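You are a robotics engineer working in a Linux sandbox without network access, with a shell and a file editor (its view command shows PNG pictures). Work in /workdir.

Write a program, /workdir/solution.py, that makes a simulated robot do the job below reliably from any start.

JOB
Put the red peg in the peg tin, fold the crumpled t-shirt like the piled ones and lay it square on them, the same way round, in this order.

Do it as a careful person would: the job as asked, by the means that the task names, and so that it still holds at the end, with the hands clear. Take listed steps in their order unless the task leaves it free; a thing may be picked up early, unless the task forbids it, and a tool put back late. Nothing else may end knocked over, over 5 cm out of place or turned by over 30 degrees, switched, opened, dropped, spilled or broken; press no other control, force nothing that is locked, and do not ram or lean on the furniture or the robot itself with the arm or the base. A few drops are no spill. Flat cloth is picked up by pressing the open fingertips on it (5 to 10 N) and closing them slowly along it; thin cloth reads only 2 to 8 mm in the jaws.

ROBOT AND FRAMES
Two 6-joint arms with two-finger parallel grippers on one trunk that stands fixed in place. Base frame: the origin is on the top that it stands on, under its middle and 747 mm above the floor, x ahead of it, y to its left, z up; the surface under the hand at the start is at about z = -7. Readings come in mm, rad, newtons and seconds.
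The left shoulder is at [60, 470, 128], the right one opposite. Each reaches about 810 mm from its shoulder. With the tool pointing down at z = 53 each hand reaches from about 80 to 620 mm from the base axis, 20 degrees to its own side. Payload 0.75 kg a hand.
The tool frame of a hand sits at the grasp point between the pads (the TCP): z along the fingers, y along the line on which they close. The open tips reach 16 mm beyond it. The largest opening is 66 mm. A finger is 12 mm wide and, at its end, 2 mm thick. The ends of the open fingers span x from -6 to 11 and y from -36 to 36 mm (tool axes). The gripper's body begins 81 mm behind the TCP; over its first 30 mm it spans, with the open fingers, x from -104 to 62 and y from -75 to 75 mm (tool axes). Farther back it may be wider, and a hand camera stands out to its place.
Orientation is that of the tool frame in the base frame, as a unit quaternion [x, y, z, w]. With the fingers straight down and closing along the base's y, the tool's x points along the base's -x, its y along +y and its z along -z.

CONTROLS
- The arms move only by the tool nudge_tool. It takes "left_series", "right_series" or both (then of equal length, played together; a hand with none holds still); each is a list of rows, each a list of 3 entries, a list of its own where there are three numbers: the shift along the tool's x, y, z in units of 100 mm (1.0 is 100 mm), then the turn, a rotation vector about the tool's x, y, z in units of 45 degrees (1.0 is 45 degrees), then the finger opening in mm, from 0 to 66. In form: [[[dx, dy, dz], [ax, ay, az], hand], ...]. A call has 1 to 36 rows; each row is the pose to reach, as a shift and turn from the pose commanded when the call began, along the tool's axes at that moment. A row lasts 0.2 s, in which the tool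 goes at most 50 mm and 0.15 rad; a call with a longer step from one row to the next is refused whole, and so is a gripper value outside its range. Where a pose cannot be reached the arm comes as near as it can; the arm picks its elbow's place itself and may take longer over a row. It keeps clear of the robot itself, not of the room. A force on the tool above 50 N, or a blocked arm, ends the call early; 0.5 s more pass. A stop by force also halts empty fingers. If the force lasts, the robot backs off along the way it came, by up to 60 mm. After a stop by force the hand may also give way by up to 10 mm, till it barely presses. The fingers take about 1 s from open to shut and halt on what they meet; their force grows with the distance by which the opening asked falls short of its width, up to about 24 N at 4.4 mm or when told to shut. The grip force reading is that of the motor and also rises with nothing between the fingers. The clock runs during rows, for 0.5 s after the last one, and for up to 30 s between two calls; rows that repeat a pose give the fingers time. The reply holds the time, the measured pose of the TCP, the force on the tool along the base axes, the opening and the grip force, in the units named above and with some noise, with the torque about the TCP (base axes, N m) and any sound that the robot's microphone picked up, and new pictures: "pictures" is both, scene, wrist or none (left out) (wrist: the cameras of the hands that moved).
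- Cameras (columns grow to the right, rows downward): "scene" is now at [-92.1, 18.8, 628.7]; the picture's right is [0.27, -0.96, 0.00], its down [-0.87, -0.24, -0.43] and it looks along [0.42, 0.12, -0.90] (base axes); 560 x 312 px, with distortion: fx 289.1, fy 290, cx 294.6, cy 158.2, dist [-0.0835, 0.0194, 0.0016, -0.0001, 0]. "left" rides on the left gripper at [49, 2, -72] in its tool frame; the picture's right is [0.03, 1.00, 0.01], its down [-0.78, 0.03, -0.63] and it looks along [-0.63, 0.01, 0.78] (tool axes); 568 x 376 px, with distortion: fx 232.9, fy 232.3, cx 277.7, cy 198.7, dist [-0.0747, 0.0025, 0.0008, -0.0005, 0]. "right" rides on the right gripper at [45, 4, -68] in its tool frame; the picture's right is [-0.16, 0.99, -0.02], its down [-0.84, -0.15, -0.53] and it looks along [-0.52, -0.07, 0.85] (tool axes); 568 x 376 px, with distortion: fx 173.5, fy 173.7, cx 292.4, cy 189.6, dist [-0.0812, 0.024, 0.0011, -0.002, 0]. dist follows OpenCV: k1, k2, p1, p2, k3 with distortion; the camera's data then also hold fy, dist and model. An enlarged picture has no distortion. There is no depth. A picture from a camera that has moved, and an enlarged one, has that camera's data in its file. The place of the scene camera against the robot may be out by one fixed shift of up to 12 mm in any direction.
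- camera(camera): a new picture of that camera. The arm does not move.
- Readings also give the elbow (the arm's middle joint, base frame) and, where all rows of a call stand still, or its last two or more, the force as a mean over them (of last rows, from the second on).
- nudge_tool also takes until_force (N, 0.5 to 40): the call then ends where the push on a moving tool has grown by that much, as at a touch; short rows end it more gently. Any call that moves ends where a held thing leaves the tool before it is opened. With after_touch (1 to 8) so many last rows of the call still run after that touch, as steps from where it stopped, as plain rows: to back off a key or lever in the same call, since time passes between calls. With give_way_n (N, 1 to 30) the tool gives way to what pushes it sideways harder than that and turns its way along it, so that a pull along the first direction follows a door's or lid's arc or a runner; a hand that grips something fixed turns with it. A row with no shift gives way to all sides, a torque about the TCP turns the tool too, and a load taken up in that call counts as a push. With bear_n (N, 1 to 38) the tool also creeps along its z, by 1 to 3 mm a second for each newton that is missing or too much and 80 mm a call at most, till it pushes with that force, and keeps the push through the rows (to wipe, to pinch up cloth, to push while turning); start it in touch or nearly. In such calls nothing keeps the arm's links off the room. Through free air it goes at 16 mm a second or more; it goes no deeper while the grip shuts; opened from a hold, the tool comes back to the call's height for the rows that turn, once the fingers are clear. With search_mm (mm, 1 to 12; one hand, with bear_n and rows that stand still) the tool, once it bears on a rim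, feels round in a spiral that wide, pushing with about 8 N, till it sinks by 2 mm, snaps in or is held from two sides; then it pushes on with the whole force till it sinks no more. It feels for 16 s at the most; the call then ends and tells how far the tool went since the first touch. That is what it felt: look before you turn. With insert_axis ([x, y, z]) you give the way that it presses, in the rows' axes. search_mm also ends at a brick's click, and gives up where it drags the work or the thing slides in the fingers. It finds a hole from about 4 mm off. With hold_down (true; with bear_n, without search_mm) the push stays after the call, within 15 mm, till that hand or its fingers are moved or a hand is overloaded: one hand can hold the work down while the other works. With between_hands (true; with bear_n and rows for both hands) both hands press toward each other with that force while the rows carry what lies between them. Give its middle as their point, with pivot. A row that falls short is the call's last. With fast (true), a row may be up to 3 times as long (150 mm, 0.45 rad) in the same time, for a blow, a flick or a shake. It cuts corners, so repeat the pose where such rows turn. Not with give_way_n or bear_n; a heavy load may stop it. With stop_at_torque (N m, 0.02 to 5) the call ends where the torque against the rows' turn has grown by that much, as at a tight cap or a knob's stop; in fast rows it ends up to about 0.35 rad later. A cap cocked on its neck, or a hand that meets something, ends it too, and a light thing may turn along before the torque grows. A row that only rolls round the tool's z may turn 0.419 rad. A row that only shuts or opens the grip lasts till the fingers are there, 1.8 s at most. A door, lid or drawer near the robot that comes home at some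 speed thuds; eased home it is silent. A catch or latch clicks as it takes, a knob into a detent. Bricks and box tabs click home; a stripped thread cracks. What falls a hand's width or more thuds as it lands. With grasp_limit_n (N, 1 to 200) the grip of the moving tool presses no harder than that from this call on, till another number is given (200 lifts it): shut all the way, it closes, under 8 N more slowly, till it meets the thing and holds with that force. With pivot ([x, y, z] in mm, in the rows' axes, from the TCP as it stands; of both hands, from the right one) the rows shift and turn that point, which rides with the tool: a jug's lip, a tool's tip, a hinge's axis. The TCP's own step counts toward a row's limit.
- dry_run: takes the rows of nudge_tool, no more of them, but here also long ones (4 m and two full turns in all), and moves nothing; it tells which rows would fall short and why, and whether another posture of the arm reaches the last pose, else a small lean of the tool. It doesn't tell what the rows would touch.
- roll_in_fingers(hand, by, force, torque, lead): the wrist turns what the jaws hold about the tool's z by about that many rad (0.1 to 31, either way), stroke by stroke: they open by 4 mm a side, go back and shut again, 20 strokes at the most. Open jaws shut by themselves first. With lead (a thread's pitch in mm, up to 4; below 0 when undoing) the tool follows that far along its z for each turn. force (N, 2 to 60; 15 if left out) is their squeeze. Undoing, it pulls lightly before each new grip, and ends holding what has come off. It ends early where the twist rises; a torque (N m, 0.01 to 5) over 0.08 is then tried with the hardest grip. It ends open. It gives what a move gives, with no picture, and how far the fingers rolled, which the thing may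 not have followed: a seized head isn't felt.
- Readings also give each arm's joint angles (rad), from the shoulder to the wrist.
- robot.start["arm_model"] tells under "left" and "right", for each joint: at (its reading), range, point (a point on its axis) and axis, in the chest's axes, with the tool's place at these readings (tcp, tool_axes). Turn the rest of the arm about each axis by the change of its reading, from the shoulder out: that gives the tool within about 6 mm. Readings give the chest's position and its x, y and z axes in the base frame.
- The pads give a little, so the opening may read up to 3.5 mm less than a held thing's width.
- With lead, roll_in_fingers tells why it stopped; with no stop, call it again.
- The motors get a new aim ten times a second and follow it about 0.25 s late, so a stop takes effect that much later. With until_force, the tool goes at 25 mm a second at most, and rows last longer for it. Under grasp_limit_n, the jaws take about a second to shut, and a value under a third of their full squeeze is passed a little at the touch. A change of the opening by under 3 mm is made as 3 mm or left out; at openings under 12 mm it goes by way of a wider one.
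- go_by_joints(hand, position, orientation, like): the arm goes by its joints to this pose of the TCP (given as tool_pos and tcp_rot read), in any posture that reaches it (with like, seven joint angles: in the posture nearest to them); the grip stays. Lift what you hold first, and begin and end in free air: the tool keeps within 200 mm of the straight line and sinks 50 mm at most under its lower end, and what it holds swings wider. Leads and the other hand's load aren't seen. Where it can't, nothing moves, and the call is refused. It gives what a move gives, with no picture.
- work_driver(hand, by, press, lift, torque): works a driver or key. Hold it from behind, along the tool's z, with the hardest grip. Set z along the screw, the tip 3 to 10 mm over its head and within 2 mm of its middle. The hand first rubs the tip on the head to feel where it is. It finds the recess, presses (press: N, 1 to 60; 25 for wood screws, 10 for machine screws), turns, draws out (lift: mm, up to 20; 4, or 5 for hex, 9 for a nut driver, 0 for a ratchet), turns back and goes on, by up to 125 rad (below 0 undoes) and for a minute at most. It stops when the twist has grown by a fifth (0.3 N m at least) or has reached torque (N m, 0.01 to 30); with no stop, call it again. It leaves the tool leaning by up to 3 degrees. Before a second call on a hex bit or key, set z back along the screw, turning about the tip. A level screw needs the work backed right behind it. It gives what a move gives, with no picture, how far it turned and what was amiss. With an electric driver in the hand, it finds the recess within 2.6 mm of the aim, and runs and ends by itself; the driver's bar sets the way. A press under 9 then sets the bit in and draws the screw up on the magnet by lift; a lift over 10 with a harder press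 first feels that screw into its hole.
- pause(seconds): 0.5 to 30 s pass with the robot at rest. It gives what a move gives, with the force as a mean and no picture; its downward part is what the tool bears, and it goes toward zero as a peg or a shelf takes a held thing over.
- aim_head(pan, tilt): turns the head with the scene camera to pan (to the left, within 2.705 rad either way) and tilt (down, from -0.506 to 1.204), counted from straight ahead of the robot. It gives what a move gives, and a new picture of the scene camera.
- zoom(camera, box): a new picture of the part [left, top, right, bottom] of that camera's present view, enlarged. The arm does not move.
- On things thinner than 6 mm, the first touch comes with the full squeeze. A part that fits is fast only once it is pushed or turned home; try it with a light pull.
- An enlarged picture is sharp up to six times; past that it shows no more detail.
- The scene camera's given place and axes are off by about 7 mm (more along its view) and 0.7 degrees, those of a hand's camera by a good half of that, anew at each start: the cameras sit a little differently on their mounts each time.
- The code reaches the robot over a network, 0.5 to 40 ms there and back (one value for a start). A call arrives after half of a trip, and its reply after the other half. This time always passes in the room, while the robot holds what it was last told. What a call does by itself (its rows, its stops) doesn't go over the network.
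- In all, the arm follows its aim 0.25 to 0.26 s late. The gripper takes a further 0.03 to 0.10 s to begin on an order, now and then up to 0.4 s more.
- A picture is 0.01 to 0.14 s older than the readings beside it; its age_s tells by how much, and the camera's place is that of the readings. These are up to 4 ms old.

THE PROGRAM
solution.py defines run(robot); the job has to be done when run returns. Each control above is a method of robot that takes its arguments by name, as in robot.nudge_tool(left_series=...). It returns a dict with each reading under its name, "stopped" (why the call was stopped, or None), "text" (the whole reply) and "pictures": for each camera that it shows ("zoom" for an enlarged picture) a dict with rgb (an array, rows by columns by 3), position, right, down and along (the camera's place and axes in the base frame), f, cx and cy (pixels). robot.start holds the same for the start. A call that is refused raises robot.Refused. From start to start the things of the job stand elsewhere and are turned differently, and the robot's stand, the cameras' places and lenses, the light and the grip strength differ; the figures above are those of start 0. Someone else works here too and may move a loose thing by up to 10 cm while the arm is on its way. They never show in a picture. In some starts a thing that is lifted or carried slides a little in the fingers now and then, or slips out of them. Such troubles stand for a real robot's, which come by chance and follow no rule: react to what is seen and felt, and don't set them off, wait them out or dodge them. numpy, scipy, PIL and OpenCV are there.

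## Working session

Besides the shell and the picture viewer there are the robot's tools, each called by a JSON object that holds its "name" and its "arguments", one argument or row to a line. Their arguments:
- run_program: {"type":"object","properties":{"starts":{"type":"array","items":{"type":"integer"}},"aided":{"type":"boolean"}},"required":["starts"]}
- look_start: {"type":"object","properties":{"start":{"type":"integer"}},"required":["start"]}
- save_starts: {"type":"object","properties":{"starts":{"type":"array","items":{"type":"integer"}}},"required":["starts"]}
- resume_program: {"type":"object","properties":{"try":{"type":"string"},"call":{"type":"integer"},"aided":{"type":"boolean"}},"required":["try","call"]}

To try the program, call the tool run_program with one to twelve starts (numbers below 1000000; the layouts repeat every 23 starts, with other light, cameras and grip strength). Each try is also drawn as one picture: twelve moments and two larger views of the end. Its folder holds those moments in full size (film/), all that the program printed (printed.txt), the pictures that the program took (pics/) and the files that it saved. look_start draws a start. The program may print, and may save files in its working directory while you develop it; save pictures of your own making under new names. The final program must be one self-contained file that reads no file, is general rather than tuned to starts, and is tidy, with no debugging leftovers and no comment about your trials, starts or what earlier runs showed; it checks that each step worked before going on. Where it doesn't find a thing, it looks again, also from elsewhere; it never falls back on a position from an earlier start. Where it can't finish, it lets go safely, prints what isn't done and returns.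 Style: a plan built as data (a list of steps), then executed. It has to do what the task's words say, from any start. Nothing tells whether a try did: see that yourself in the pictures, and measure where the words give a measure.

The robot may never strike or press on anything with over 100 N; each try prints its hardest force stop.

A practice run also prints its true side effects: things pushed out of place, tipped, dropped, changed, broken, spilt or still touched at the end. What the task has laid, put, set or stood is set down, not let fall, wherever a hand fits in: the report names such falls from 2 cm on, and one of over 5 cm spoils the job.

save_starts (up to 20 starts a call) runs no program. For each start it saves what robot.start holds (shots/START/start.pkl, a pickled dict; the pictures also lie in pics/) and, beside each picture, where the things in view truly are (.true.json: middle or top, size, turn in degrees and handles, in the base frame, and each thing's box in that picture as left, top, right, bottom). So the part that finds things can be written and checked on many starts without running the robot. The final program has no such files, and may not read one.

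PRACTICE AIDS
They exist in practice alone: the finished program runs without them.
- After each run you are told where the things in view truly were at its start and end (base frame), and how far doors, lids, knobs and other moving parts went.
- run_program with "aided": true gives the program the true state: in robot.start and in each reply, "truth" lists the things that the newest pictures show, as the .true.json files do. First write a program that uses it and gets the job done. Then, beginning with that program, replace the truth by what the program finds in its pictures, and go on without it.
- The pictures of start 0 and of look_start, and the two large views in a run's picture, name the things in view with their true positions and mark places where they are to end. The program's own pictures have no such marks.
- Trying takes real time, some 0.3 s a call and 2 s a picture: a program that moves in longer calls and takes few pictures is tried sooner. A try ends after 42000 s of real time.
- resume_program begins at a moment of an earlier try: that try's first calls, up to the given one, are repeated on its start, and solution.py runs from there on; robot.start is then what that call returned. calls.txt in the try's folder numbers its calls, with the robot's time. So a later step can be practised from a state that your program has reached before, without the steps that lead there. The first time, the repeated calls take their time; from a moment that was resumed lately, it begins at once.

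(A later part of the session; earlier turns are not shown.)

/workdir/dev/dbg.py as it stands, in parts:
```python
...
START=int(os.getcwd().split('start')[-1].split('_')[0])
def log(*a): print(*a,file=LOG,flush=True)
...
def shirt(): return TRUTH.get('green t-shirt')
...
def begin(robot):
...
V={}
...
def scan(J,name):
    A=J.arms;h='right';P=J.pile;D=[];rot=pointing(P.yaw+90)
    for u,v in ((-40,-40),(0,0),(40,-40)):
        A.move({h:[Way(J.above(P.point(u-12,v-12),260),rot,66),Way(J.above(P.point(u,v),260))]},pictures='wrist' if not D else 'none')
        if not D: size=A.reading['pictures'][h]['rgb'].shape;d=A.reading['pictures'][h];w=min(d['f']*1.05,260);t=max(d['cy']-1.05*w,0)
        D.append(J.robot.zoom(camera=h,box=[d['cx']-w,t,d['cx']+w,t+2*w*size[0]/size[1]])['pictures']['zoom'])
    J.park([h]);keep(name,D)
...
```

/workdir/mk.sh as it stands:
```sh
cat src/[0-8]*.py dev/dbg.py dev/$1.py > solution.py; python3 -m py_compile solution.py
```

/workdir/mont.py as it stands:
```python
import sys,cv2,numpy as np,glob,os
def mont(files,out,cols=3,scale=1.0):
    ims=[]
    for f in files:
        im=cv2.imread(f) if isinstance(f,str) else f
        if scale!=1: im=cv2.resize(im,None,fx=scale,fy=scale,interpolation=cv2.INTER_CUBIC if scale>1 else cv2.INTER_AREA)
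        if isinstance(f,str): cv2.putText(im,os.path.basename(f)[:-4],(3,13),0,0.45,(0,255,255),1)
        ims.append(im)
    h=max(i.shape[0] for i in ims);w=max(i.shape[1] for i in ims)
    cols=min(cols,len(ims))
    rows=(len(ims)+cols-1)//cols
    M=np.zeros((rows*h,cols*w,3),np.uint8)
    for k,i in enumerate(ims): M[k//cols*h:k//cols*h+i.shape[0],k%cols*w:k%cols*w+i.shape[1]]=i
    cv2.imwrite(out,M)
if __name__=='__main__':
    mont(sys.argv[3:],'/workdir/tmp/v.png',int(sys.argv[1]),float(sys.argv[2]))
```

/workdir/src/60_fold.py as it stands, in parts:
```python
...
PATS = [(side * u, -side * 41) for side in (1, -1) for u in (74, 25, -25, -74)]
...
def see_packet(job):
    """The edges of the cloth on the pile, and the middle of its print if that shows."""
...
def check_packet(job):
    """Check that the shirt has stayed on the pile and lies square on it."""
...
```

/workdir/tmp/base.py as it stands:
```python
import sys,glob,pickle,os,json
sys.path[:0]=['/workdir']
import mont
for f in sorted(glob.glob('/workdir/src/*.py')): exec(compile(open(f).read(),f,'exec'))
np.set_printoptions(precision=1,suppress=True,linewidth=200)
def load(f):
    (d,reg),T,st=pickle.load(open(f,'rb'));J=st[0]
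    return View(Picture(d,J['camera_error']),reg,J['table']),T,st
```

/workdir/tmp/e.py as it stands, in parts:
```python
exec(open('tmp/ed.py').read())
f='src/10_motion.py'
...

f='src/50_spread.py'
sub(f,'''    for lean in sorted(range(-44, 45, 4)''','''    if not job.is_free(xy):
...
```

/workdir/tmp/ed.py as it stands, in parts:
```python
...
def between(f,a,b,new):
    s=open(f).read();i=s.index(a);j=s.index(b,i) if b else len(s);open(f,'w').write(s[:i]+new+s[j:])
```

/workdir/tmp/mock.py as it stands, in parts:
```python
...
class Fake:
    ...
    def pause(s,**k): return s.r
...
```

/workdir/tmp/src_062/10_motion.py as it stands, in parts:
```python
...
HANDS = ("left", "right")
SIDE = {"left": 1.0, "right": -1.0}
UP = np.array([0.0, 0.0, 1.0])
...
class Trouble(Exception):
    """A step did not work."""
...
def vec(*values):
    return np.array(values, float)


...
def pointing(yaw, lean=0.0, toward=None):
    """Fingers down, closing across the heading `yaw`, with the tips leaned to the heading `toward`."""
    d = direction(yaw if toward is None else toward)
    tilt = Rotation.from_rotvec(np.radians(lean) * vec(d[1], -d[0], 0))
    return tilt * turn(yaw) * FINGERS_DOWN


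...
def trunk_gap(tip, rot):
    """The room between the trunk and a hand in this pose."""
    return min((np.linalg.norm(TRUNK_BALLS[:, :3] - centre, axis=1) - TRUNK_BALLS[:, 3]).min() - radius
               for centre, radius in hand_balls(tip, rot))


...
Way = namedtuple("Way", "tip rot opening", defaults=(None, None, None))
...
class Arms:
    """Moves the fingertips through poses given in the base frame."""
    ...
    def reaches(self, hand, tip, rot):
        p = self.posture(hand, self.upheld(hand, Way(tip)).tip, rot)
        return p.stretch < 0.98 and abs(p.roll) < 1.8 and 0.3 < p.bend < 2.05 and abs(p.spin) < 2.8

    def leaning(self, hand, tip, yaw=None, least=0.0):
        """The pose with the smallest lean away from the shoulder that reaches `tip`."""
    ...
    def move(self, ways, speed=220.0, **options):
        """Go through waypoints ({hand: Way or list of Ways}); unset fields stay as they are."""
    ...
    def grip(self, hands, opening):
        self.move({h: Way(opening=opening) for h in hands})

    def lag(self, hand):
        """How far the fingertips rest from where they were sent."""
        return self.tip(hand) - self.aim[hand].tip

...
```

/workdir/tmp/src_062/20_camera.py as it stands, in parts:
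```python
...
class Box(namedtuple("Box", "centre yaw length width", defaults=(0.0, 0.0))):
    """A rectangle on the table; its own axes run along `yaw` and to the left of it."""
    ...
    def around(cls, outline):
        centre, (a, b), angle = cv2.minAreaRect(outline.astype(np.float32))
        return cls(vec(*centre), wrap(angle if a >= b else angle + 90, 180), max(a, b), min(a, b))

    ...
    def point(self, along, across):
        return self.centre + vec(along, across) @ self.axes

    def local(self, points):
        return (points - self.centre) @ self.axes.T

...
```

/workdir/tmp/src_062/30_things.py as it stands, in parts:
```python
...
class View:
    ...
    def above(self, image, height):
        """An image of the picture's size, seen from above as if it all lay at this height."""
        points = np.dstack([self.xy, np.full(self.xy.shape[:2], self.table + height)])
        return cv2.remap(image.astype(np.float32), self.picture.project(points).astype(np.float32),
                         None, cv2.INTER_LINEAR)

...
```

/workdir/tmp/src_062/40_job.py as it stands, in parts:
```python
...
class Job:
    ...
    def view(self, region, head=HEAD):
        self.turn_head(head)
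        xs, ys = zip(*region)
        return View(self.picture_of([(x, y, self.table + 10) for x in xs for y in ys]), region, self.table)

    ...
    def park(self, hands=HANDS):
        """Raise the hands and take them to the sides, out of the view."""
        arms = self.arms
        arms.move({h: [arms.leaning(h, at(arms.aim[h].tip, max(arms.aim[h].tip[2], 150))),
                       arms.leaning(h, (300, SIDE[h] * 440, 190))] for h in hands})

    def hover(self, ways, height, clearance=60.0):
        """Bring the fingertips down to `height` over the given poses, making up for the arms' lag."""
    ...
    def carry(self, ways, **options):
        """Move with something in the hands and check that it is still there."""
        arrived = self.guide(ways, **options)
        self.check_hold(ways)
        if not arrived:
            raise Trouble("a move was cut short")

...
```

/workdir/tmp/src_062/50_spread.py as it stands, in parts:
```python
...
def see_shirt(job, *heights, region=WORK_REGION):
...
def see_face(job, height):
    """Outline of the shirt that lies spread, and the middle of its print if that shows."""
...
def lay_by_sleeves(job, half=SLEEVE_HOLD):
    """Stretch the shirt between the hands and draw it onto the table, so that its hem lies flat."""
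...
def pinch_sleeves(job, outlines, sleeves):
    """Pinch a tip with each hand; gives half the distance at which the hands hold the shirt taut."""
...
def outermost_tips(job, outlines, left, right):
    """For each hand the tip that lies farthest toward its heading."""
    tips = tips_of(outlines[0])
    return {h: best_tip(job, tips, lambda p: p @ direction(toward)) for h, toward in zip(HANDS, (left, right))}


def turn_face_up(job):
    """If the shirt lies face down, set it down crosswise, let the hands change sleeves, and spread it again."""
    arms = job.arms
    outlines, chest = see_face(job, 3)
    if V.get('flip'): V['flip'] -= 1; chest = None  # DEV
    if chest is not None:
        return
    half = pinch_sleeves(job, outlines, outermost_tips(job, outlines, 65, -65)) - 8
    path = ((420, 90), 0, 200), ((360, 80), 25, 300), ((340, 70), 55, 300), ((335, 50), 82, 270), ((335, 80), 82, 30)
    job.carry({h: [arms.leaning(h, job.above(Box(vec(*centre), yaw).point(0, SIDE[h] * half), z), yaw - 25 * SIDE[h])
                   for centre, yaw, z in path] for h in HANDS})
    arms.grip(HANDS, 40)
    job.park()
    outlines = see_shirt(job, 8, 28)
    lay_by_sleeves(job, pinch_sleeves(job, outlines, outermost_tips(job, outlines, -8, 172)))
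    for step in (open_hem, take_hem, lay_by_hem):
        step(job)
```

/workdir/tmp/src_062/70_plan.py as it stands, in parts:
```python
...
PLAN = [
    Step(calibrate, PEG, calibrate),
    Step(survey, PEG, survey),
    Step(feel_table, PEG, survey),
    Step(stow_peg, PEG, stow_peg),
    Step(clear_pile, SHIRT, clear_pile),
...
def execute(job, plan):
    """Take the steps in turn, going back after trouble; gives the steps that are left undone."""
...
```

View /workdir/tmp/v.png

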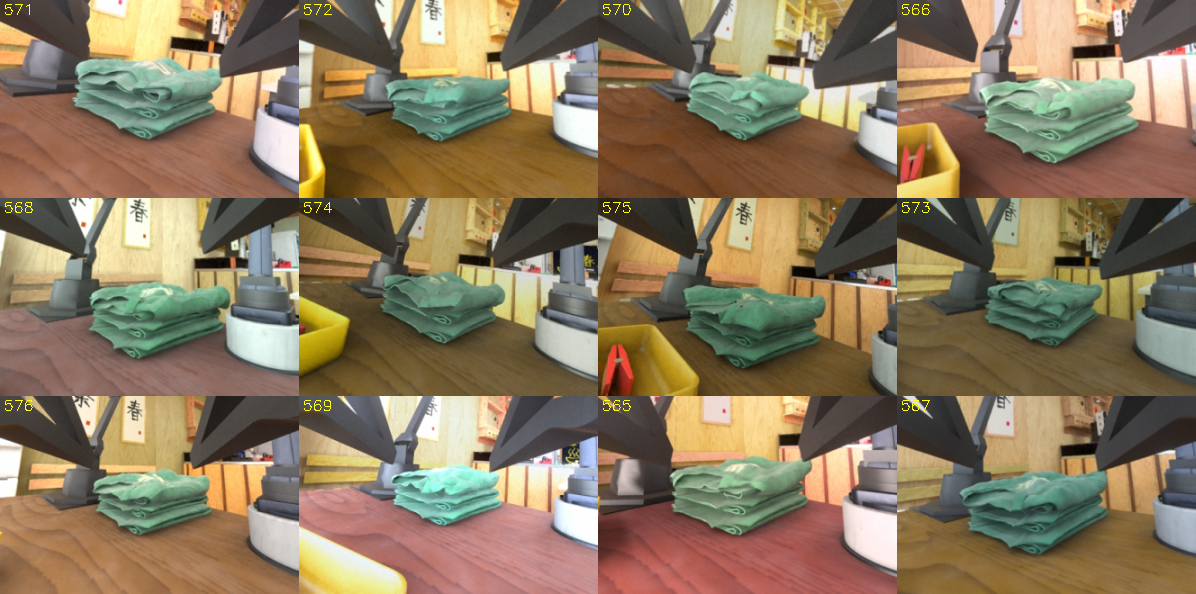

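```bash
cd /workdir && cat > tmp/hu.py <<'E'
exec(open('/workdir/tmp/base.py').read())
import re
R=[]
for run in sys.argv[1:]:
  for d in sorted(glob.glob(f'/workdir/runs/{run}_start*')):
    fs=sorted(glob.glob(d+'/k_*_final.pkl'))
    if not fs: continue
    v,T,st=load(fs[0])
    if 'green t-shirt' not in T: continue
    s,p=T['green t-shirt'],T['folded green t-shirt'];B=Box(vec(*p['centre'][:2]),p['yaw']+90)
    rows=[(np.array(m[1].split(),float),np.array(m[2].split(),float)) for m in (re.match(r'   drape \[(.*?)\] over \[(.*?)\]',l) for l in open(d+'/log.txt')) if m]
    top=s['top_z']-p['foot_top_z'][1]
    if not 20<top<70: continue
    oc=B.local(np.array(s['own_corners'])[:,:2]);z=np.array(s['own_corners'])[:,2]-p['foot_top_z'][1]
    R.append(np.r_[int(d[-3:]),top,s['centre'][2]-p['foot_top_z'][1],len(rows),rows[-1][0],rows[-1][1],oc.ravel(),s['lies_open']*100,p['centre'][:2]])
R=np.array(R);R=R[np.argsort(R[:,1])]
np.set_printoptions(linewidth=200,suppress=True)
N='start top mean n start side behind o1 o2 o3 hLu hLv hRu hRv sLu sLv sRu sRv open px py'.split()
print(' '.join('%5s'%n for n in N))
for r in R: print(' '.join('%5d'%round(x) for x in r))
for k in(1,2): print(' '.join('%5.2f'%c for c in np.corrcoef(R.T)[k]))
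E
python3 tmp/hu.py 057 061 062
```

```text
start   top  mean     n start  side behind    o1    o2    o3   hLu   hLv   hRu   hRv   sLu   sLv   sRu   sRv  open    px    py
  536    28    10     3    61   -96    -3    10     2    -9    93    38    99   -54    57    14     3   -34    31    19  -198
  529    31    11     1    72   -56    10    10    -5    -1    73    13    83    -8    57    41    -9   -27    29    36  -235
  572    32    12     3   132   -88     1    22     8    -1    65    30   102   -51    70     9     6   -44    29    39  -231
  566    32    12     2    78   -67    -2    11     6    -6    82    36    87   -21    53    23    -8   -47    27    94  -218
  556    33    12     2    83   -37    17     6     5     1    47    20    77   -28    -2    46    35     2    31    35  -241
  560    33    11     1    75   -63    10     5     6     3    89    63    89   -10    32    39    26   -17    30    67  -242
  539    33    10     3    51   -44    -5     2    -1    -3    92    21   100   -19    33    27     0   -35    28    51  -206
  535    34    12     1    72   -56    10     7   -11     2    90    21   100   -16    56    39     2   -21    28    -1  -191
  532    34    11     2    48   -79    11     6    -2     8    95    28    92   -18    43    19    22   -22    29    20  -204
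  555    34    12     1    75   -63    10    -6   -10    -7    98    46    78    10    43    51    -7   -32    27    21  -204
  558    35    11     2    86   -84    15     4    -5     5   102    24   104   -38    32    44    20   -30    28    -1  -191
  557    35    12     1    75   -63    10     8    -4     8    94    21   106   -23    52    30     4   -31    27    39  -248
  568    35    12     2    76   -90     3     9     2    -5    66     5    94   -56    49    18   -11    -8    29    29  -180
  538    36    11     2    69   -49    -2     1    -1    -8    94    49    70    24    16    33     6   -31    29    57  -188
  562    36    12     1    75   -63    10     6    -4     7    76     6    92   -33    59    34    28   -36    28    51  -199
  531    37    11     1    72   -56    10     0     5    -9    92    43    44    25     1    44    10   -33    29   103  -227
  540    37    12     2    65   -63    -6    -6     1    -1    86    18    86     5     7    15     7   -29    28    54  -195
  553    37    11     3   100   -87    11    16   -19     3    65    76    97   -48    60    12    -8   -14    31     8  -235
  537    38    12     2    96   -44     6    -1     4    -3    81    10    84    13     6    47    31   -46    26    68  -242
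  561    39    12     1    75   -63    10    -1    -4    -4    85    45    67    -6    21    42   -11   -23    27    57  -188
  575    40    12     3   109   -97     3    14     6     7    71    15    91   -58    54    13     9   -38    29    36  -235
  567    41    13     2   101   -43    13     7     6     4    76    32    73     2    31    43    -2   -16    29    54  -225
  563    42    13     1    75   -63    10   -10    -9     0    85    63    76     0    34    50     3   -10    28    54  -195
  564    43    12     3   122  -115     3     8    -7     0    69    29    39    -3     0    35   -12   -38    30    32  -235
  534    43    13     3   114   -42    31    11    -8    -3    64    -8    85   -33    31    35    26   -21    27    39  -248
  554    44    14     1    75   -63    10    -2    -1     1    95    48    67    10     7    49     7   -31    28   103  -227
  573    44    12     1    75   -63    10    -5    -5    -7    94    56    67     6    22    48   -20   -36    26    12  -225
  559    44    12     2    90   -64    26     7     6     7    93     4    79   -40    22    40    29   -27    28    19  -198
  574    44    12     1    75   -63    10    -1    -6     2    70    25    72   -13    35    48    14   -23    28    67  -216
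  571    44    13     1    75   -63    10     7    -2    -2    90    58    63    -2    37    37   -12   -26    27     0  -231
  565    45    13     1    75   -63    10     3     9    -2    89    55    42    11    12    38   -16   -23    29   -18  -229
  570    47    13     1    75   -63    10    -3    -8   -10    89    60    46    44     0    24   -16   -30    26    61  -244
  569    47    16     2    96   -40    15     1     0     1    59     7    43    31    -3    45    26   -39    26    56  -254
  576    47    13     1    75   -63    10     7    -2     2    90    29    71     0    20    34     2   -40    28     8  -235
 0.51  1.00  0.73 -0.25  0.23  0.15  0.42 -0.33 -0.11  0.06 -0.04  0.10 -0.69  0.47 -0.56  0.35 -0.12 -0.05 -0.45 -0.03 -0.33
 0.48  0.73  1.00 -0.25  0.32  0.30  0.38 -0.21  0.02  0.10 -0.28 -0.08 -0.52  0.42 -0.40  0.33  0.03 -0.04 -0.49  0.11 -0.39
```

```bash
cd /workdir && cp -r src tmp/src_063 && python3 - <<'E'
exec(open('tmp/ed.py').read())
between('src/50_spread.py','def turn_face_up(job):',None,'''def change_sleeves(job, outlines):
    """Set the spread shirt down crosswise, let the hands change sleeves, and lay it by them."""
    arms = job.arms
    half = pinch_sleeves(job, outlines, outermost_tips(job, outlines, 65, -65)) - 8
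    path = ((420, 90), 0, 200), ((360, 80), 25, 300), ((340, 70), 55, 300), ((335, 50), 82, 270), ((335, 80), 82, 30)
    job.carry({h: [arms.leaning(h, job.above(Box(vec(*centre), yaw).point(0, SIDE[h] * half), z), yaw - 25 * SIDE[h])
                   for centre, yaw, z in path] for h in HANDS})
    arms.grip(HANDS, 40)
    job.park()
    outlines = see_shirt(job, 8, 28)
    lay_by_sleeves(job, pinch_sleeves(job, outlines, outermost_tips(job, outlines, -8, 172)))


def turn_face_up(job):
    """Turn the spread shirt over until its print shows."""
    for turns_left in (2, 1, 0):
        outlines, chest = see_face(job, 3)
        if V.get('flip'): V['flip'] -= 1; chest = None  # DEV
        if chest is not None:
            return
        if not turns_left:
            raise Trouble("the shirt still lies face down")
        change_sleeves(job, outlines)
        for step in (open_hem, take_hem, lay_by_hem):
            step(job)
''')
E
cat > dev/f6.py <<'E'
def run(robot):
    V.update(cap=330);log(V)
    J=begin(robot);A=J.arms
    execute(J,PLAN[:-3])
    if not J.on_pile: return
    P=J.pile
    def note(n): J.view(around(P.centre,190));log('   pat',n,round(shirt()['top_z']-TRUTH['folded green t-shirt']['foot_top_z'][1]),shirt()['centre'][2]-TRUTH['folded green t-shirt']['foot_top_z'][1])
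    def pats(name,places,yaw,h):
        spots=[J.above(P.point(*p),h) for p in places]
        J.hover({"right": Way(spots[0], pointing(P.yaw+yaw), 58)}, 30, 40)
        up=-A.lag("right")[2]
        for p,spot in zip(places,spots):
            A.move({"right": [Way(spot + (up + z) * UP) for z in (55, 10, 0, 0, 0, 55)]}, speed=120);note(f'{name}{p}')
        J.park(["right"]);J.robot.pause(seconds=4);note(name+' rest');see_packet(J)
    note('before');see_packet(J)
    pats('A',PATS,0,61.5);scan(J,'scan')
    pats('B',[(s*u,v) for s,v in((1,-76),(-1,-41),(1,0),(-1,41)) for u in(-56,56)],90 if START%2 else -90,61.5)
    pats('C',PATS,0,54);scan(J,'scan')
    try: check_packet(J)
    except Trouble as e: log('TROUBLE',e)
E
sh mk.sh f6; grep -n "def hmap" -A25 tmp/st.py | head -50; python3 - <<'E'
exec(open('/workdir/tmp/base.py').read())
import pickle
class R: start=pickle.load(open('/workdir/shots/0/start.pkl','rb'))
A=Arms(R)
for c in((-18,-229),(103,-227),(0,-190),(40,-250)):
  for yaw in(90,-90,0):
    print(c,yaw,[ (int(A.reaches('right',vec(c[0]+u,c[1]+v,56),pointing(yaw))),round(trunk_gap(vec(c[0]+u,c[1]+v,56),pointing(yaw)))) for v in(-76,-41,0,41) for u in(-56,56)])
E
```

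```text
1:def hmap(f):
2-    D,T,st=pickle.load(open(f,'rb'));J=st[0];B=Box(*J['pile'][1]);tab=J['table']
3-    us,vs=np.arange(170,-170,-1.),np.arange(150,-150,-1.)
4-    xy=B.centre+np.dstack(np.meshgrid(us,vs,indexing='ij'))@B.axes
5-    P=[Picture(d) for d in D]
6-    def rect(p,z): 
7-        px=p.project(np.dstack([xy,np.broadcast_to(z,xy.shape[:2])])).astype(np.float32)
8-        return cv2.remap(p.rgb,px,None,cv2.INTER_CUBIC)
9-    def hp(im):
10-        g=np.log(im.astype(np.float32).sum(-1)+10);g=cv2.GaussianBlur(g,(0,0),1)-cv2.GaussianBlur(g,(0,0),5)
11-        return g/np.sqrt(cv2.GaussianBlur(g*g,(0,0),6)+1e-5)
12-    # refine relative rotation with matched features
13-    gr=[cv2.createCLAHE(4,(6,6)).apply(cv2.cvtColor(p.rgb,cv2.COLOR_RGB2GRAY)) for p in P]
14-    m=(P[1].rgb.max(-1).astype(int)-P[1].rgb.min(-1)>18).astype(np.uint8);m=cv2.erode(m,disc(8))
15-    p1=cv2.goodFeaturesToTrack(gr[1],600,0.003,8,mask=m)
16-    for k in (0,2):
17-        g0=P[k].project(np.c_[P[1].on_level(p1[:,0],tab+40),np.full(len(p1),tab+40)]).astype(np.float32)[:,None]
18-        q,s,e=cv2.calcOpticalFlowPyrLK(gr[1],gr[k],p1,g0.copy(),winSize=(21,21),maxLevel=2,flags=cv2.OPTFLOW_USE_INITIAL_FLOW)
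19-        ok=(s[:,0]>0)&(np.linalg.norm(q-g0,axis=-1)[:,0]<22);a,b=p1[ok,0],q[ok,0]
20-        rgb=P[1].rgb[a[:,1].astype(int),a[:,0].astype(int)].astype(int);w=P[1].on_level(a,tab)
21-        ist=(rgb[:,0]>rgb[:,1])&(B.beyond(P[1].on_level(a,tab+60))>12)&(w[:,0]>-60)&(Box(*J['tin'][1]).beyond(w)>35)&(np.linalg.norm(w,axis=1)>90)&(w[:,1]>-350)
22-        def res(x):
23-            Q=Picture(D[k],np.r_[x[3:],x[:3]]);r1,r2=P[1].ray(a),Q.ray(b);n=np.cross(Q.position-P[1].position,r1);n/=np.linalg.norm(n,axis=1)[:,None]
24-            return np.r_[(n*r2).sum(1)*320/0.4,(Q.on_level(b[ist],tab)-w[ist]).ravel()/0.6,x[:3]/0.01,x[3:]/1.0]
25-        x=least_squares(res,np.zeros(6),loss='cauchy',x_scale=[.01]*3+[1]*3,f_scale=3).x
26-        x=least_squares(res,x,loss='cauchy',x_scale=[.01]*3+[1]*3).x;P[k]=Picture(D[k],np.r_[x[3:],x[:3]])
(-18, -229) 90 [(1, 174), (1, 178), (1, 140), (1, 144), (1, 100), (1, 106), (1, 61), (1, 69)]
(-18, -229) -90 [(1, 191), (0, 192), (1, 156), (0, 158), (1, 117), (0, 119), (1, 78), (0, 82)]
(-18, -229) 0 [(1, 198), (1, 201), (1, 164), (1, 167), (1, 124), (1, 128), (1, 85), (1, 91)]
(103, -227) 90 [(1, 178), (1, 231), (1, 145), (1, 205), (1, 107), (1, 176), (1, 72), (1, 152)]
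(103, -227) -90 [(0, 193), (1, 242), (0, 159), (1, 215), (0, 121), (1, 186), (0, 84), (0, 160)]
(103, -227) 0 [(1, 201), (1, 252), (1, 168), (1, 225), (1, 130), (1, 196), (1, 93), (1, 163)]
(0, -190) 90 [(1, 132), (1, 147), (1, 98), (1, 115), (1, 58), (1, 80), (1, 19), (1, 49)]
(0, -190) -90 [(1, 149), (0, 160), (1, 114), (0, 128), (1, 74), (0, 92), (1, 35), (0, 59)]
(0, -190) 0 [(1, 157), (1, 169), (1, 122), (1, 137), (1, 82), (1, 101), (1, 43), (1, 68)]
(40, -250) 90 [(1, 190), (1, 218), (1, 155), (1, 187), (1, 114), (1, 152), (1, 73), (1, 119)]
(40, -250) -90 [(1, 206), (0, 231), (1, 171), (0, 199), (0, 130), (0, 164), (0, 89), (0, 130)]
(40, -250) 0 [(1, 214), (1, 240), (1, 180), (1, 208), (1, 139), (1, 173), (1, 98), (1, 139)]
```

```bash
cd /workdir && sed -i 's/90 if START%2 else -90/90/' dev/f6.py && sh mk.sh f6
```

```text
(no output)
```

{"name": "run_program", "arguments": {
  "starts": [589,590,591,592,593,594,595,596,597,598,599,600],
  "aided": true
}}

```text
start 589: the program ran to its end; ended at 389 s after 244 calls; force stops 0; side effects: none; picture: runs/064_start589/film.png
truly, at the start (base frame, mm): red peg middle [355.0, -21.0, 3.0], turned -76.0 degrees; peg tin top [333.0, -197.0, 0.0], turned -96.0 degrees; green t-shirt middle [205.0, 146.0, 21.0], its own corners (two of the hem, then the upper outer ends) [[220.0, 135.0, -3.0], [204.0, 199.0, -3.0], [193.0, 240.0, 1.0], [248.0, 57.0, -4.0]], the middle of its top edge [237.0, 256.0, -3.0], 24% lying open; blue peg middle [353.0, -174.0, 8.0], turned -96.0 degrees; peg tin middle [333.0, -197.0, 14.0], turned -96.0 degrees; folded green t-shirt middle [94.0, -218.0, 27.0], turned -92.0 degrees; folded green t-shirt middle [104.0, -218.0, 5.0], turned -95.0 degrees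; washing basket middle [448.0, 605.0, 33.0], turned 10.0 degrees
truly, at the end (base frame, mm): red peg middle [323.0, -210.0, 8.0], turned -103.0 degrees; peg tin top [331.0, -201.0, 0.0], turned -99.0 degrees; green t-shirt middle [77.0, -220.0, 50.0], its own corners (two of the hem, then the upper outer ends) [[178.0, -153.0, 39.0], [116.0, -164.0, 41.0], [161.0, -169.0, 40.0], [90.0, -253.0, 52.0]], the middle of its top edge [184.0, -229.0, 47.0], 26% lying open; washing basket middle [448.0, 605.0, 33.0], turned 10.0 degrees; peg tin middle [331.0, -201.0, 14.0], turned -99.0 degrees; blue peg middle [357.0, -179.0, 8.0], turned -102.0 degrees; folded green t-shirt middle [94.0, -218.0, 27.0], turned -92.0 degrees; folded green t-shirt middle [104.0, -218.0, 5.0], turned -95.0 degrees

start 590: the program ran to its end; ended at 385 s after 238 calls; force stops 0; side effects: none; picture: runs/064_start590/film.png
truly, at the start (base frame, mm): red peg middle [279.0, 18.0, 7.0], turned 104.0 degrees; peg tin top [349.0, -167.0, 3.0], turned -108.0 degrees; green t-shirt middle [159.0, 192.0, 24.0], its own corners (two of the hem, then the upper outer ends) [[177.0, 184.0, 0.0], [146.0, 243.0, 0.0], [127.0, 281.0, 4.0], [221.0, 114.0, 0.0]], the middle of its top edge [166.0, 306.0, 0.0], 24% lying open; blue peg middle [376.0, -151.0, 11.0], turned -108.0 degrees; peg tin middle [349.0, -167.0, 16.0], turned -108.0 degrees; folded green t-shirt middle [54.0, -225.0, 30.0], turned -89.0 degrees; folded green t-shirt middle [64.0, -222.0, 9.0], turned -92.0 degrees
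truly, at the end (base frame, mm): red peg middle [345.0, -177.0, 11.0], turned 73.0 degrees; peg tin top [349.0, -167.0, 3.0], turned -108.0 degrees; green t-shirt middle [46.0, -232.0, 51.0], its own corners (two of the hem, then the upper outer ends) [[138.0, -170.0, 51.0], [132.0, -241.0, 42.0], [89.0, -192.0, 41.0], [68.0, -261.0, 51.0]], the middle of its top edge [155.0, -233.0, 44.0], 29% lying open; washing basket middle [461.0, 556.0, 37.0], turned -3.0 degrees; peg tin middle [349.0, -167.0, 16.0], turned -108.0 degrees; blue peg middle [381.0, -151.0, 11.0], turned -104.0 degrees; folded green t-shirt middle [55.0, -231.0, 30.0], turned -90.0 degrees; folded green t-shirt middle [65.0, -228.0, 9.0], turned -92.0 degrees

start 591: the program ran to its end; ended at 411 s after 259 calls; force stops 0; side effects: none; picture: runs/064_start591/film.png
truly, at the start (base frame, mm): red peg middle [382.0, 118.0, 7.0], turned -147.0 degrees; peg tin top [323.0, -153.0, 3.0], turned -83.0 degrees; green t-shirt middle [172.0, 190.0, 24.0], its own corners (two of the hem, then the upper outer ends) [[190.0, 184.0, 0.0], [153.0, 240.0, 0.0], [129.0, 275.0, 4.0], [242.0, 120.0, 0.0]], the middle of its top edge [165.0, 305.0, 0.0], 24% lying open; blue peg middle [338.0, -128.0, 11.0], turned -83.0 degrees; peg tin middle [323.0, -153.0, 16.0], turned -83.0 degrees; folded green t-shirt middle [29.0, -180.0, 30.0], turned -97.0 degrees; folded green t-shirt middle [39.0, -180.0, 9.0], turned -100.0 degrees; washing basket middle [478.0, 528.0, 34.0], turned 3.0 degrees
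truly, at the end (base frame, mm): red peg middle [320.0, -179.0, 11.0], turned -86.0 degrees; peg tin top [321.0, -153.0, 3.0], turned -87.0 degrees; green t-shirt middle [26.0, -195.0, 45.0], its own corners (two of the hem, then the upper outer ends) [[131.0, -147.0, 45.0], [108.0, -294.0, 20.0], [108.0, -218.0, 42.0], [30.0, -218.0, 47.0]], the middle of its top edge [126.0, -187.0, 45.0], 31% lying open; washing basket middle [478.0, 528.0, 34.0], turned 3.0 degrees; peg tin middle [321.0, -153.0, 16.0], turned -87.0 degrees; blue peg middle [338.0, -129.0, 11.0], turned -87.0 degrees; folded green t-shirt middle [26.0, -166.0, 30.0], turned -108.0 degrees

start 592: the program ran to its end; ended at 377 s after 237 calls; force stops 0; side effects: none; picture: runs/064_start592/film.png
truly, at the start (base frame, mm): red peg middle [302.0, 114.0, 5.0], turned -155.0 degrees; peg tin top [338.0, -138.0, 1.0], turned -73.0 degrees; green t-shirt middle [176.0, 220.0, 23.0], its own corners (two of the hem, then the upper outer ends) [[191.0, 209.0, -2.0], [174.0, 273.0, -1.0], [162.0, 314.0, 3.0], [220.0, 132.0, -2.0]], the middle of its top edge [206.0, 331.0, -1.0], 24% lying open; blue peg middle [348.0, -107.0, 10.0], turned -73.0 degrees; peg tin middle [338.0, -138.0, 16.0], turned -73.0 degrees; washing basket middle [491.0, 604.0, 33.0], turned -3.0 degrees; folded green t-shirt middle [56.0, -254.0, 28.0], turned -91.0 degrees; folded green t-shirt middle [66.0, -251.0, 7.0], turned -93.0 degrees
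truly, at the end (base frame, mm): red peg middle [343.0, -153.0, 10.0], turned -74.0 degrees; peg tin top [338.0, -138.0, 1.0], turned -73.0 degrees; green t-shirt middle [44.0, -262.0, 50.0], its own corners (two of the hem, then the upper outer ends) [[133.0, -223.0, 43.0], [98.0, -242.0, 44.0], [79.0, -212.0, 40.0], [73.0, -301.0, 53.0]], the middle of its top edge [162.0, -264.0, 40.0], 28% lying open; washing basket middle [491.0, 604.0, 33.0], turned -3.0 degrees; folded green t-shirt middle [56.0, -253.0, 28.0], turned -91.0 degrees; folded green t-shirt middle [66.0, -251.0, 7.0], turned -93.0 degrees; peg tin middle [338.0, -138.0, 16.0], turned -73.0 degrees; blue peg middle [348.0, -107.0, 10.0], turned -73.0 degrees

start 593: the program ran to its end; ended at 365 s after 231 calls; force stops 0; side effects: none; picture: runs/064_start593/film.png
truly, at the start (base frame, mm): red peg middle [118.0, 27.0, -1.0], turned 6.0 degrees; peg tin top [384.0, -84.0, -5.0], turned -76.0 degrees; green t-shirt middle [117.0, 213.0, 16.0], its own corners (two of the hem, then the upper outer ends) [[133.0, 203.0, -8.0], [111.0, 266.0, -8.0], [97.0, 306.0, -4.0], [167.0, 128.0, -9.0]], the middle of its top edge [140.0, 326.0, -8.0], 24% lying open; blue peg middle [396.0, -55.0, 3.0], turned -76.0 degrees; peg tin middle [384.0, -84.0, 9.0], turned -76.0 degrees; washing basket middle [455.0, 585.0, 26.0], turned -23.0 degrees; folded green t-shirt middle [61.0, -244.0, 22.0], turned -88.0 degrees; folded green t-shirt middle [71.0, -240.0, 1.0], turned -91.0 degrees
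truly, at the end (base frame, mm): red peg middle [386.0, -104.0, 3.0], turned 101.0 degrees; peg tin top [386.0, -86.0, -5.0], turned -77.0 degrees; green t-shirt middle [44.0, -248.0, 44.0], its own corners (two of the hem, then the upper outer ends) [[134.0, -207.0, 34.0], [106.0, -232.0, 39.0], [91.0, -206.0, 33.0], [42.0, -275.0, 41.0]], the middle of its top edge [160.0, -247.0, 34.0], 28% lying open; washing basket middle [455.0, 585.0, 26.0], turned -23.0 degrees; folded green t-shirt middle [61.0, -244.0, 22.0], turned -88.0 degrees; folded green t-shirt middle [71.0, -240.0, 1.0], turned -91.0 degrees; peg tin middle [386.0, -86.0, 9.0], turned -77.0 degrees; blue peg middle [403.0, -55.0, 3.0], turned -76.0 degrees

start 594: the program ran to its end; ended at 374 s after 237 calls; force stops 0; side effects: none; picture: runs/064_start594/film.png
truly, at the start (base frame, mm): red peg middle [251.0, -32.0, 2.0], turned 99.0 degrees; peg tin top [304.0, -222.0, -2.0], turned -101.0 degrees; green t-shirt middle [50.0, 159.0, 19.0], its own corners (two of the hem, then the upper outer ends) [[69.0, 156.0, -5.0], [24.0, 206.0, -5.0], [-5.0, 236.0, -1.0], [130.0, 101.0, -6.0]], the middle of its top edge [26.0, 272.0, -5.0], 24% lying open; blue peg middle [328.0, -200.0, 6.0], turned -101.0 degrees; peg tin middle [304.0, -222.0, 12.0], turned -101.0 degrees; folded green t-shirt middle [0.0, -231.0, 25.0], turned -86.0 degrees; folded green t-shirt middle [10.0, -226.0, 4.0], turned -89.0 degrees; washing basket middle [348.0, 521.0, 29.0], turned -3.0 degrees
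truly, at the end (base frame, mm): red peg middle [295.0, -235.0, 6.0], turned 79.0 degrees; peg tin top [303.0, -222.0, -2.0], turned -101.0 degrees; green t-shirt middle [-20.0, -228.0, 48.0], its own corners (two of the hem, then the upper outer ends) [[68.0, -205.0, 37.0], [77.0, -232.0, 37.0], [-17.0, -176.0, 37.0], [7.0, -262.0, 45.0]], the middle of its top edge [90.0, -232.0, 45.0], 27% lying open; washing basket middle [348.0, 521.0, 29.0], turned -3.0 degrees; peg tin middle [303.0, -222.0, 12.0], turned -101.0 degrees; blue peg middle [329.0, -200.0, 6.0], turned -99.0 degrees; folded green t-shirt middle [0.0, -231.0, 25.0], turned -86.0 degrees; folded green t-shirt middle [10.0, -226.0, 4.0], turned -89.0 degrees

start 595: the program ran to its end; ended at 364 s after 230 calls; force stops 0; side effects: none; picture: runs/064_start595/film.png
truly, at the start (base frame, mm): red peg middle [101.0, 24.0, 4.0], turned 43.0 degrees; peg tin top [317.0, -199.0, -1.0], turned -94.0 degrees; green t-shirt middle [182.0, 183.0, 21.0], its own corners (two of the hem, then the upper outer ends) [[197.0, 171.0, -4.0], [183.0, 236.0, -4.0], [174.0, 277.0, 0.0], [222.0, 92.0, -4.0]], the middle of its top edge [218.0, 292.0, -3.0], 24% lying open; blue peg middle [338.0, -175.0, 8.0], turned -94.0 degrees; peg tin middle [317.0, -199.0, 13.0], turned -94.0 degrees; folded green t-shirt middle [39.0, -232.0, 26.0], turned -95.0 degrees; folded green t-shirt middle [50.0, -229.0, 5.0], turned -98.0 degrees
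truly, at the end (base frame, mm): red peg middle [312.0, -213.0, 8.0], turned 85.0 degrees; peg tin top [317.0, -199.0, -1.0], turned -94.0 degrees; green t-shirt middle [34.0, -234.0, 47.0], its own corners (two of the hem, then the upper outer ends) [[139.0, -196.0, 47.0], [124.0, -236.0, 38.0], [79.0, -194.0, 38.0], [30.0, -268.0, 46.0]], the middle of its top edge [143.0, -234.0, 43.0], 29% lying open; peg tin middle [317.0, -199.0, 13.0], turned -94.0 degrees; washing basket middle [562.0, 509.0, 29.0], turned -7.0 degrees; blue peg middle [342.0, -174.0, 8.0], turned -90.0 degrees; folded green t-shirt middle [39.0, -233.0, 26.0], turned -94.0 degrees; folded green t-shirt middle [51.0, -229.0, 5.0], turned -97.0 degrees

start 596: the program ran to its end; ended at 416 s after 251 calls; force stops 0; side effects: none; picture: runs/064_start596/film.png
truly, at the start (base frame, mm): red peg middle [114.0, -77.0, 2.0], turned -22.0 degrees; peg tin top [322.0, -197.0, -2.0], turned -95.0 degrees; green t-shirt middle [169.0, 140.0, 20.0], its own corners (two of the hem, then the upper outer ends) [[188.0, 140.0, -4.0], [136.0, 182.0, -4.0], [103.0, 209.0, 0.0], [256.0, 93.0, -5.0]], the middle of its top edge [129.0, 248.0, -4.0], 24% lying open; blue peg middle [342.0, -172.0, 6.0], turned -95.0 degrees; peg tin middle [322.0, -197.0, 12.0], turned -95.0 degrees; folded green t-shirt middle [12.0, -225.0, 26.0], turned -82.0 degrees; folded green t-shirt middle [24.0, -217.0, 5.0], turned -85.0 degrees; washing basket middle [365.0, 543.0, 30.0], turned 35.0 degrees
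truly, at the end (base frame, mm): red peg middle [312.0, -219.0, 6.0], turned 78.0 degrees; peg tin top [321.0, -201.0, -2.0], turned -98.0 degrees; green t-shirt middle [7.0, -228.0, 47.0], its own corners (two of the hem, then the upper outer ends) [[103.0, -178.0, 39.0], [88.0, -208.0, 38.0], [30.0, -190.0, 38.0], [25.0, -258.0, 46.0]], the middle of its top edge [114.0, -208.0, 41.0], 30% lying open; washing basket middle [365.0, 543.0, 30.0], turned 35.0 degrees; peg tin middle [321.0, -201.0, 12.0], turned -98.0 degrees; blue peg middle [349.0, -177.0, 6.0], turned -101.0 degrees; folded green t-shirt middle [12.0, -225.0, 26.0], turned -82.0 degrees; folded green t-shirt middle [24.0, -217.0, 5.0], turned -85.0 degrees

start 597: the program ran to its end; ended at 400 s after 243 calls; force stops 0; side effects: none; picture: runs/064_start597/film.png
truly, at the start (base frame, mm): red peg middle [296.0, 20.0, 6.0], turned 117.0 degrees; peg tin top [325.0, -211.0, 1.0], turned -71.0 degrees; green t-shirt middle [224.0, 184.0, 23.0], its own corners (two of the hem, then the upper outer ends) [[242.0, 179.0, -1.0], [203.0, 234.0, -1.0], [177.0, 267.0, 3.0], [296.0, 118.0, -2.0]], the middle of its top edge [212.0, 299.0, -1.0], 24% lying open; blue peg middle [334.0, -181.0, 10.0], turned -71.0 degrees; peg tin middle [325.0, -211.0, 14.0], turned -71.0 degrees; folded green t-shirt middle [67.0, -216.0, 29.0], turned -84.0 degrees; folded green t-shirt middle [79.0, -209.0, 7.0], turned -86.0 degrees; washing basket middle [422.0, 570.0, 31.0], turned 5.0 degrees
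truly, at the end (base frame, mm): red peg middle [322.0, -228.0, 10.0], turned 111.0 degrees; peg tin top [323.0, -212.0, 1.0], turned -70.0 degrees; green t-shirt middle [67.0, -220.0, 51.0], its own corners (two of the hem, then the upper outer ends) [[156.0, -180.0, 49.0], [145.0, -202.0, 41.0], [93.0, -159.0, 42.0], [90.0, -255.0, 52.0]], the middle of its top edge [173.0, -207.0, 47.0], 27% lying open; washing basket middle [422.0, 570.0, 31.0], turned 5.0 degrees; peg tin middle [323.0, -212.0, 14.0], turned -70.0 degrees; blue peg middle [332.0, -182.0, 10.0], turned -65.0 degrees; folded green t-shirt middle [67.0, -216.0, 29.0], turned -84.0 degrees; folded green t-shirt middle [79.0, -209.0, 7.0], turned -86.0 degrees

start 598: the program ran to its end; ended at 375 s after 237 calls; force stops 0; side effects: none; picture: runs/064_start598/film.png
truly, at the start (base frame, mm): red peg middle [97.0, -36.0, 1.0], turned 22.0 degrees; peg tin top [259.0, -184.0, -3.0], turned -94.0 degrees; green t-shirt middle [123.0, 217.0, 18.0], its own corners (two of the hem, then the upper outer ends) [[137.0, 205.0, -6.0], [124.0, 270.0, -6.0], [116.0, 312.0, -2.0], [160.0, 126.0, -6.0]], the middle of its top edge [161.0, 325.0, -6.0], 24% lying open; blue peg middle [279.0, -161.0, 5.0], turned -94.0 degrees; peg tin middle [259.0, -184.0, 10.0], turned -94.0 degrees; folded green t-shirt middle [36.0, -235.0, 24.0], turned -93.0 degrees; folded green t-shirt middle [47.0, -231.0, 3.0], turned -95.0 degrees; washing basket middle [462.0, 547.0, 30.0], turned 11.0 degrees
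truly, at the end (base frame, mm): red peg middle [258.0, -200.0, 5.0], turned 85.0 degrees; peg tin top [261.0, -184.0, -3.0], turned -94.0 degrees; green t-shirt middle [35.0, -232.0, 46.0], its own corners (two of the hem, then the upper outer ends) [[116.0, -215.0, 36.0], [131.0, -264.0, 36.0], [89.0, -206.0, 39.0], [36.0, -217.0, 52.0]], the middle of its top edge [141.0, -244.0, 46.0], 30% lying open; washing basket middle [462.0, 547.0, 30.0], turned 11.0 degrees; peg tin middle [261.0, -184.0, 10.0], turned -94.0 degrees; blue peg middle [286.0, -160.0, 5.0], turned -90.0 degrees; folded green t-shirt middle [36.0, -235.0, 24.0], turned -93.0 degrees; folded green t-shirt middle [47.0, -231.0, 3.0], turned -95.0 degrees

start 599: the program ran to its end; ended at 371 s after 231 calls; force stops 0; side effects: none; picture: runs/064_start599/film.png
truly, at the start (base frame, mm): red peg middle [273.0, 62.0, 6.0], turned -23.0 degrees; peg tin top [337.0, -160.0, 1.0], turned -117.0 degrees; green t-shirt middle [82.0, 176.0, 23.0], its own corners (two of the hem, then the upper outer ends) [[96.0, 164.0, -1.0], [85.0, 230.0, -1.0], [77.0, 271.0, 3.0], [118.0, 84.0, -1.0]], the middle of its top edge [122.0, 284.0, -1.0], 24% lying open; blue peg middle [366.0, -145.0, 9.0], turned -117.0 degrees; peg tin middle [337.0, -160.0, 14.0], turned -117.0 degrees; washing basket middle [464.0, 498.0, 31.0], turned 42.0 degrees; folded green t-shirt middle [8.0, -235.0, 29.0], turned -95.0 degrees; folded green t-shirt middle [18.0, -234.0, 8.0], turned -98.0 degrees
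truly, at the end (base frame, mm): red peg middle [328.0, -161.0, 9.0], turned -121.0 degrees; peg tin top [334.0, -159.0, 1.0], turned -118.0 degrees; green t-shirt middle [5.0, -237.0, 50.0], its own corners (two of the hem, then the upper outer ends) [[98.0, -224.0, 41.0], [88.0, -264.0, 41.0], [57.0, -202.0, 40.0], [3.0, -268.0, 48.0]], the middle of its top edge [115.0, -243.0, 43.0], 29% lying open; washing basket middle [464.0, 498.0, 31.0], turned 42.0 degrees; peg tin middle [334.0, -159.0, 14.0], turned -118.0 degrees; blue peg middle [365.0, -145.0, 9.0], turned -115.0 degrees; folded green t-shirt middle [8.0, -235.0, 29.0], turned -95.0 degrees; folded green t-shirt middle [18.0, -234.0, 8.0], turned -98.0 degrees

start 600: the program ran to its end; ended at 377 s after 231 calls; force stops 0; side effects: none; picture: runs/064_start600/film.png
truly, at the start (base frame, mm): red peg middle [186.0, 58.0, 6.0], turned -177.0 degrees; peg tin top [360.0, -199.0, 2.0], turned -96.0 degrees; green t-shirt middle [171.0, 227.0, 24.0], its own corners (two of the hem, then the upper outer ends) [[190.0, 226.0, -1.0], [140.0, 270.0, -1.0], [108.0, 298.0, 3.0], [256.0, 177.0, -1.0]], the middle of its top edge [136.0, 336.0, -1.0], 24% lying open; blue peg middle [380.0, -175.0, 10.0], turned -96.0 degrees; peg tin middle [360.0, -199.0, 14.0], turned -96.0 degrees; folded green t-shirt middle [103.0, -227.0, 29.0], turned -89.0 degrees; folded green t-shirt middle [113.0, -227.0, 8.0], turned -92.0 degrees
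truly, at the end (base frame, mm): red peg middle [353.0, -209.0, 10.0], turned -95.0 degrees; peg tin top [359.0, -202.0, 2.0], turned -97.0 degrees; green t-shirt middle [82.0, -227.0, 52.0], its own corners (two of the hem, then the upper outer ends) [[175.0, -190.0, 50.0], [156.0, -220.0, 41.0], [104.0, -179.0, 40.0], [94.0, -259.0, 51.0]], the middle of its top edge [200.0, -234.0, 42.0], 29% lying open; washing basket middle [375.0, 636.0, 34.0], turned 4.0 degrees; peg tin middle [359.0, -202.0, 14.0], turned -97.0 degrees; folded green t-shirt middle [103.0, -227.0, 29.0], turned -89.0 degrees; blue peg middle [382.0, -178.0, 10.0], turned -95.0 degrees; folded green t-shirt middle [113.0, -227.0, 8.0], turned -92.0 degrees
```

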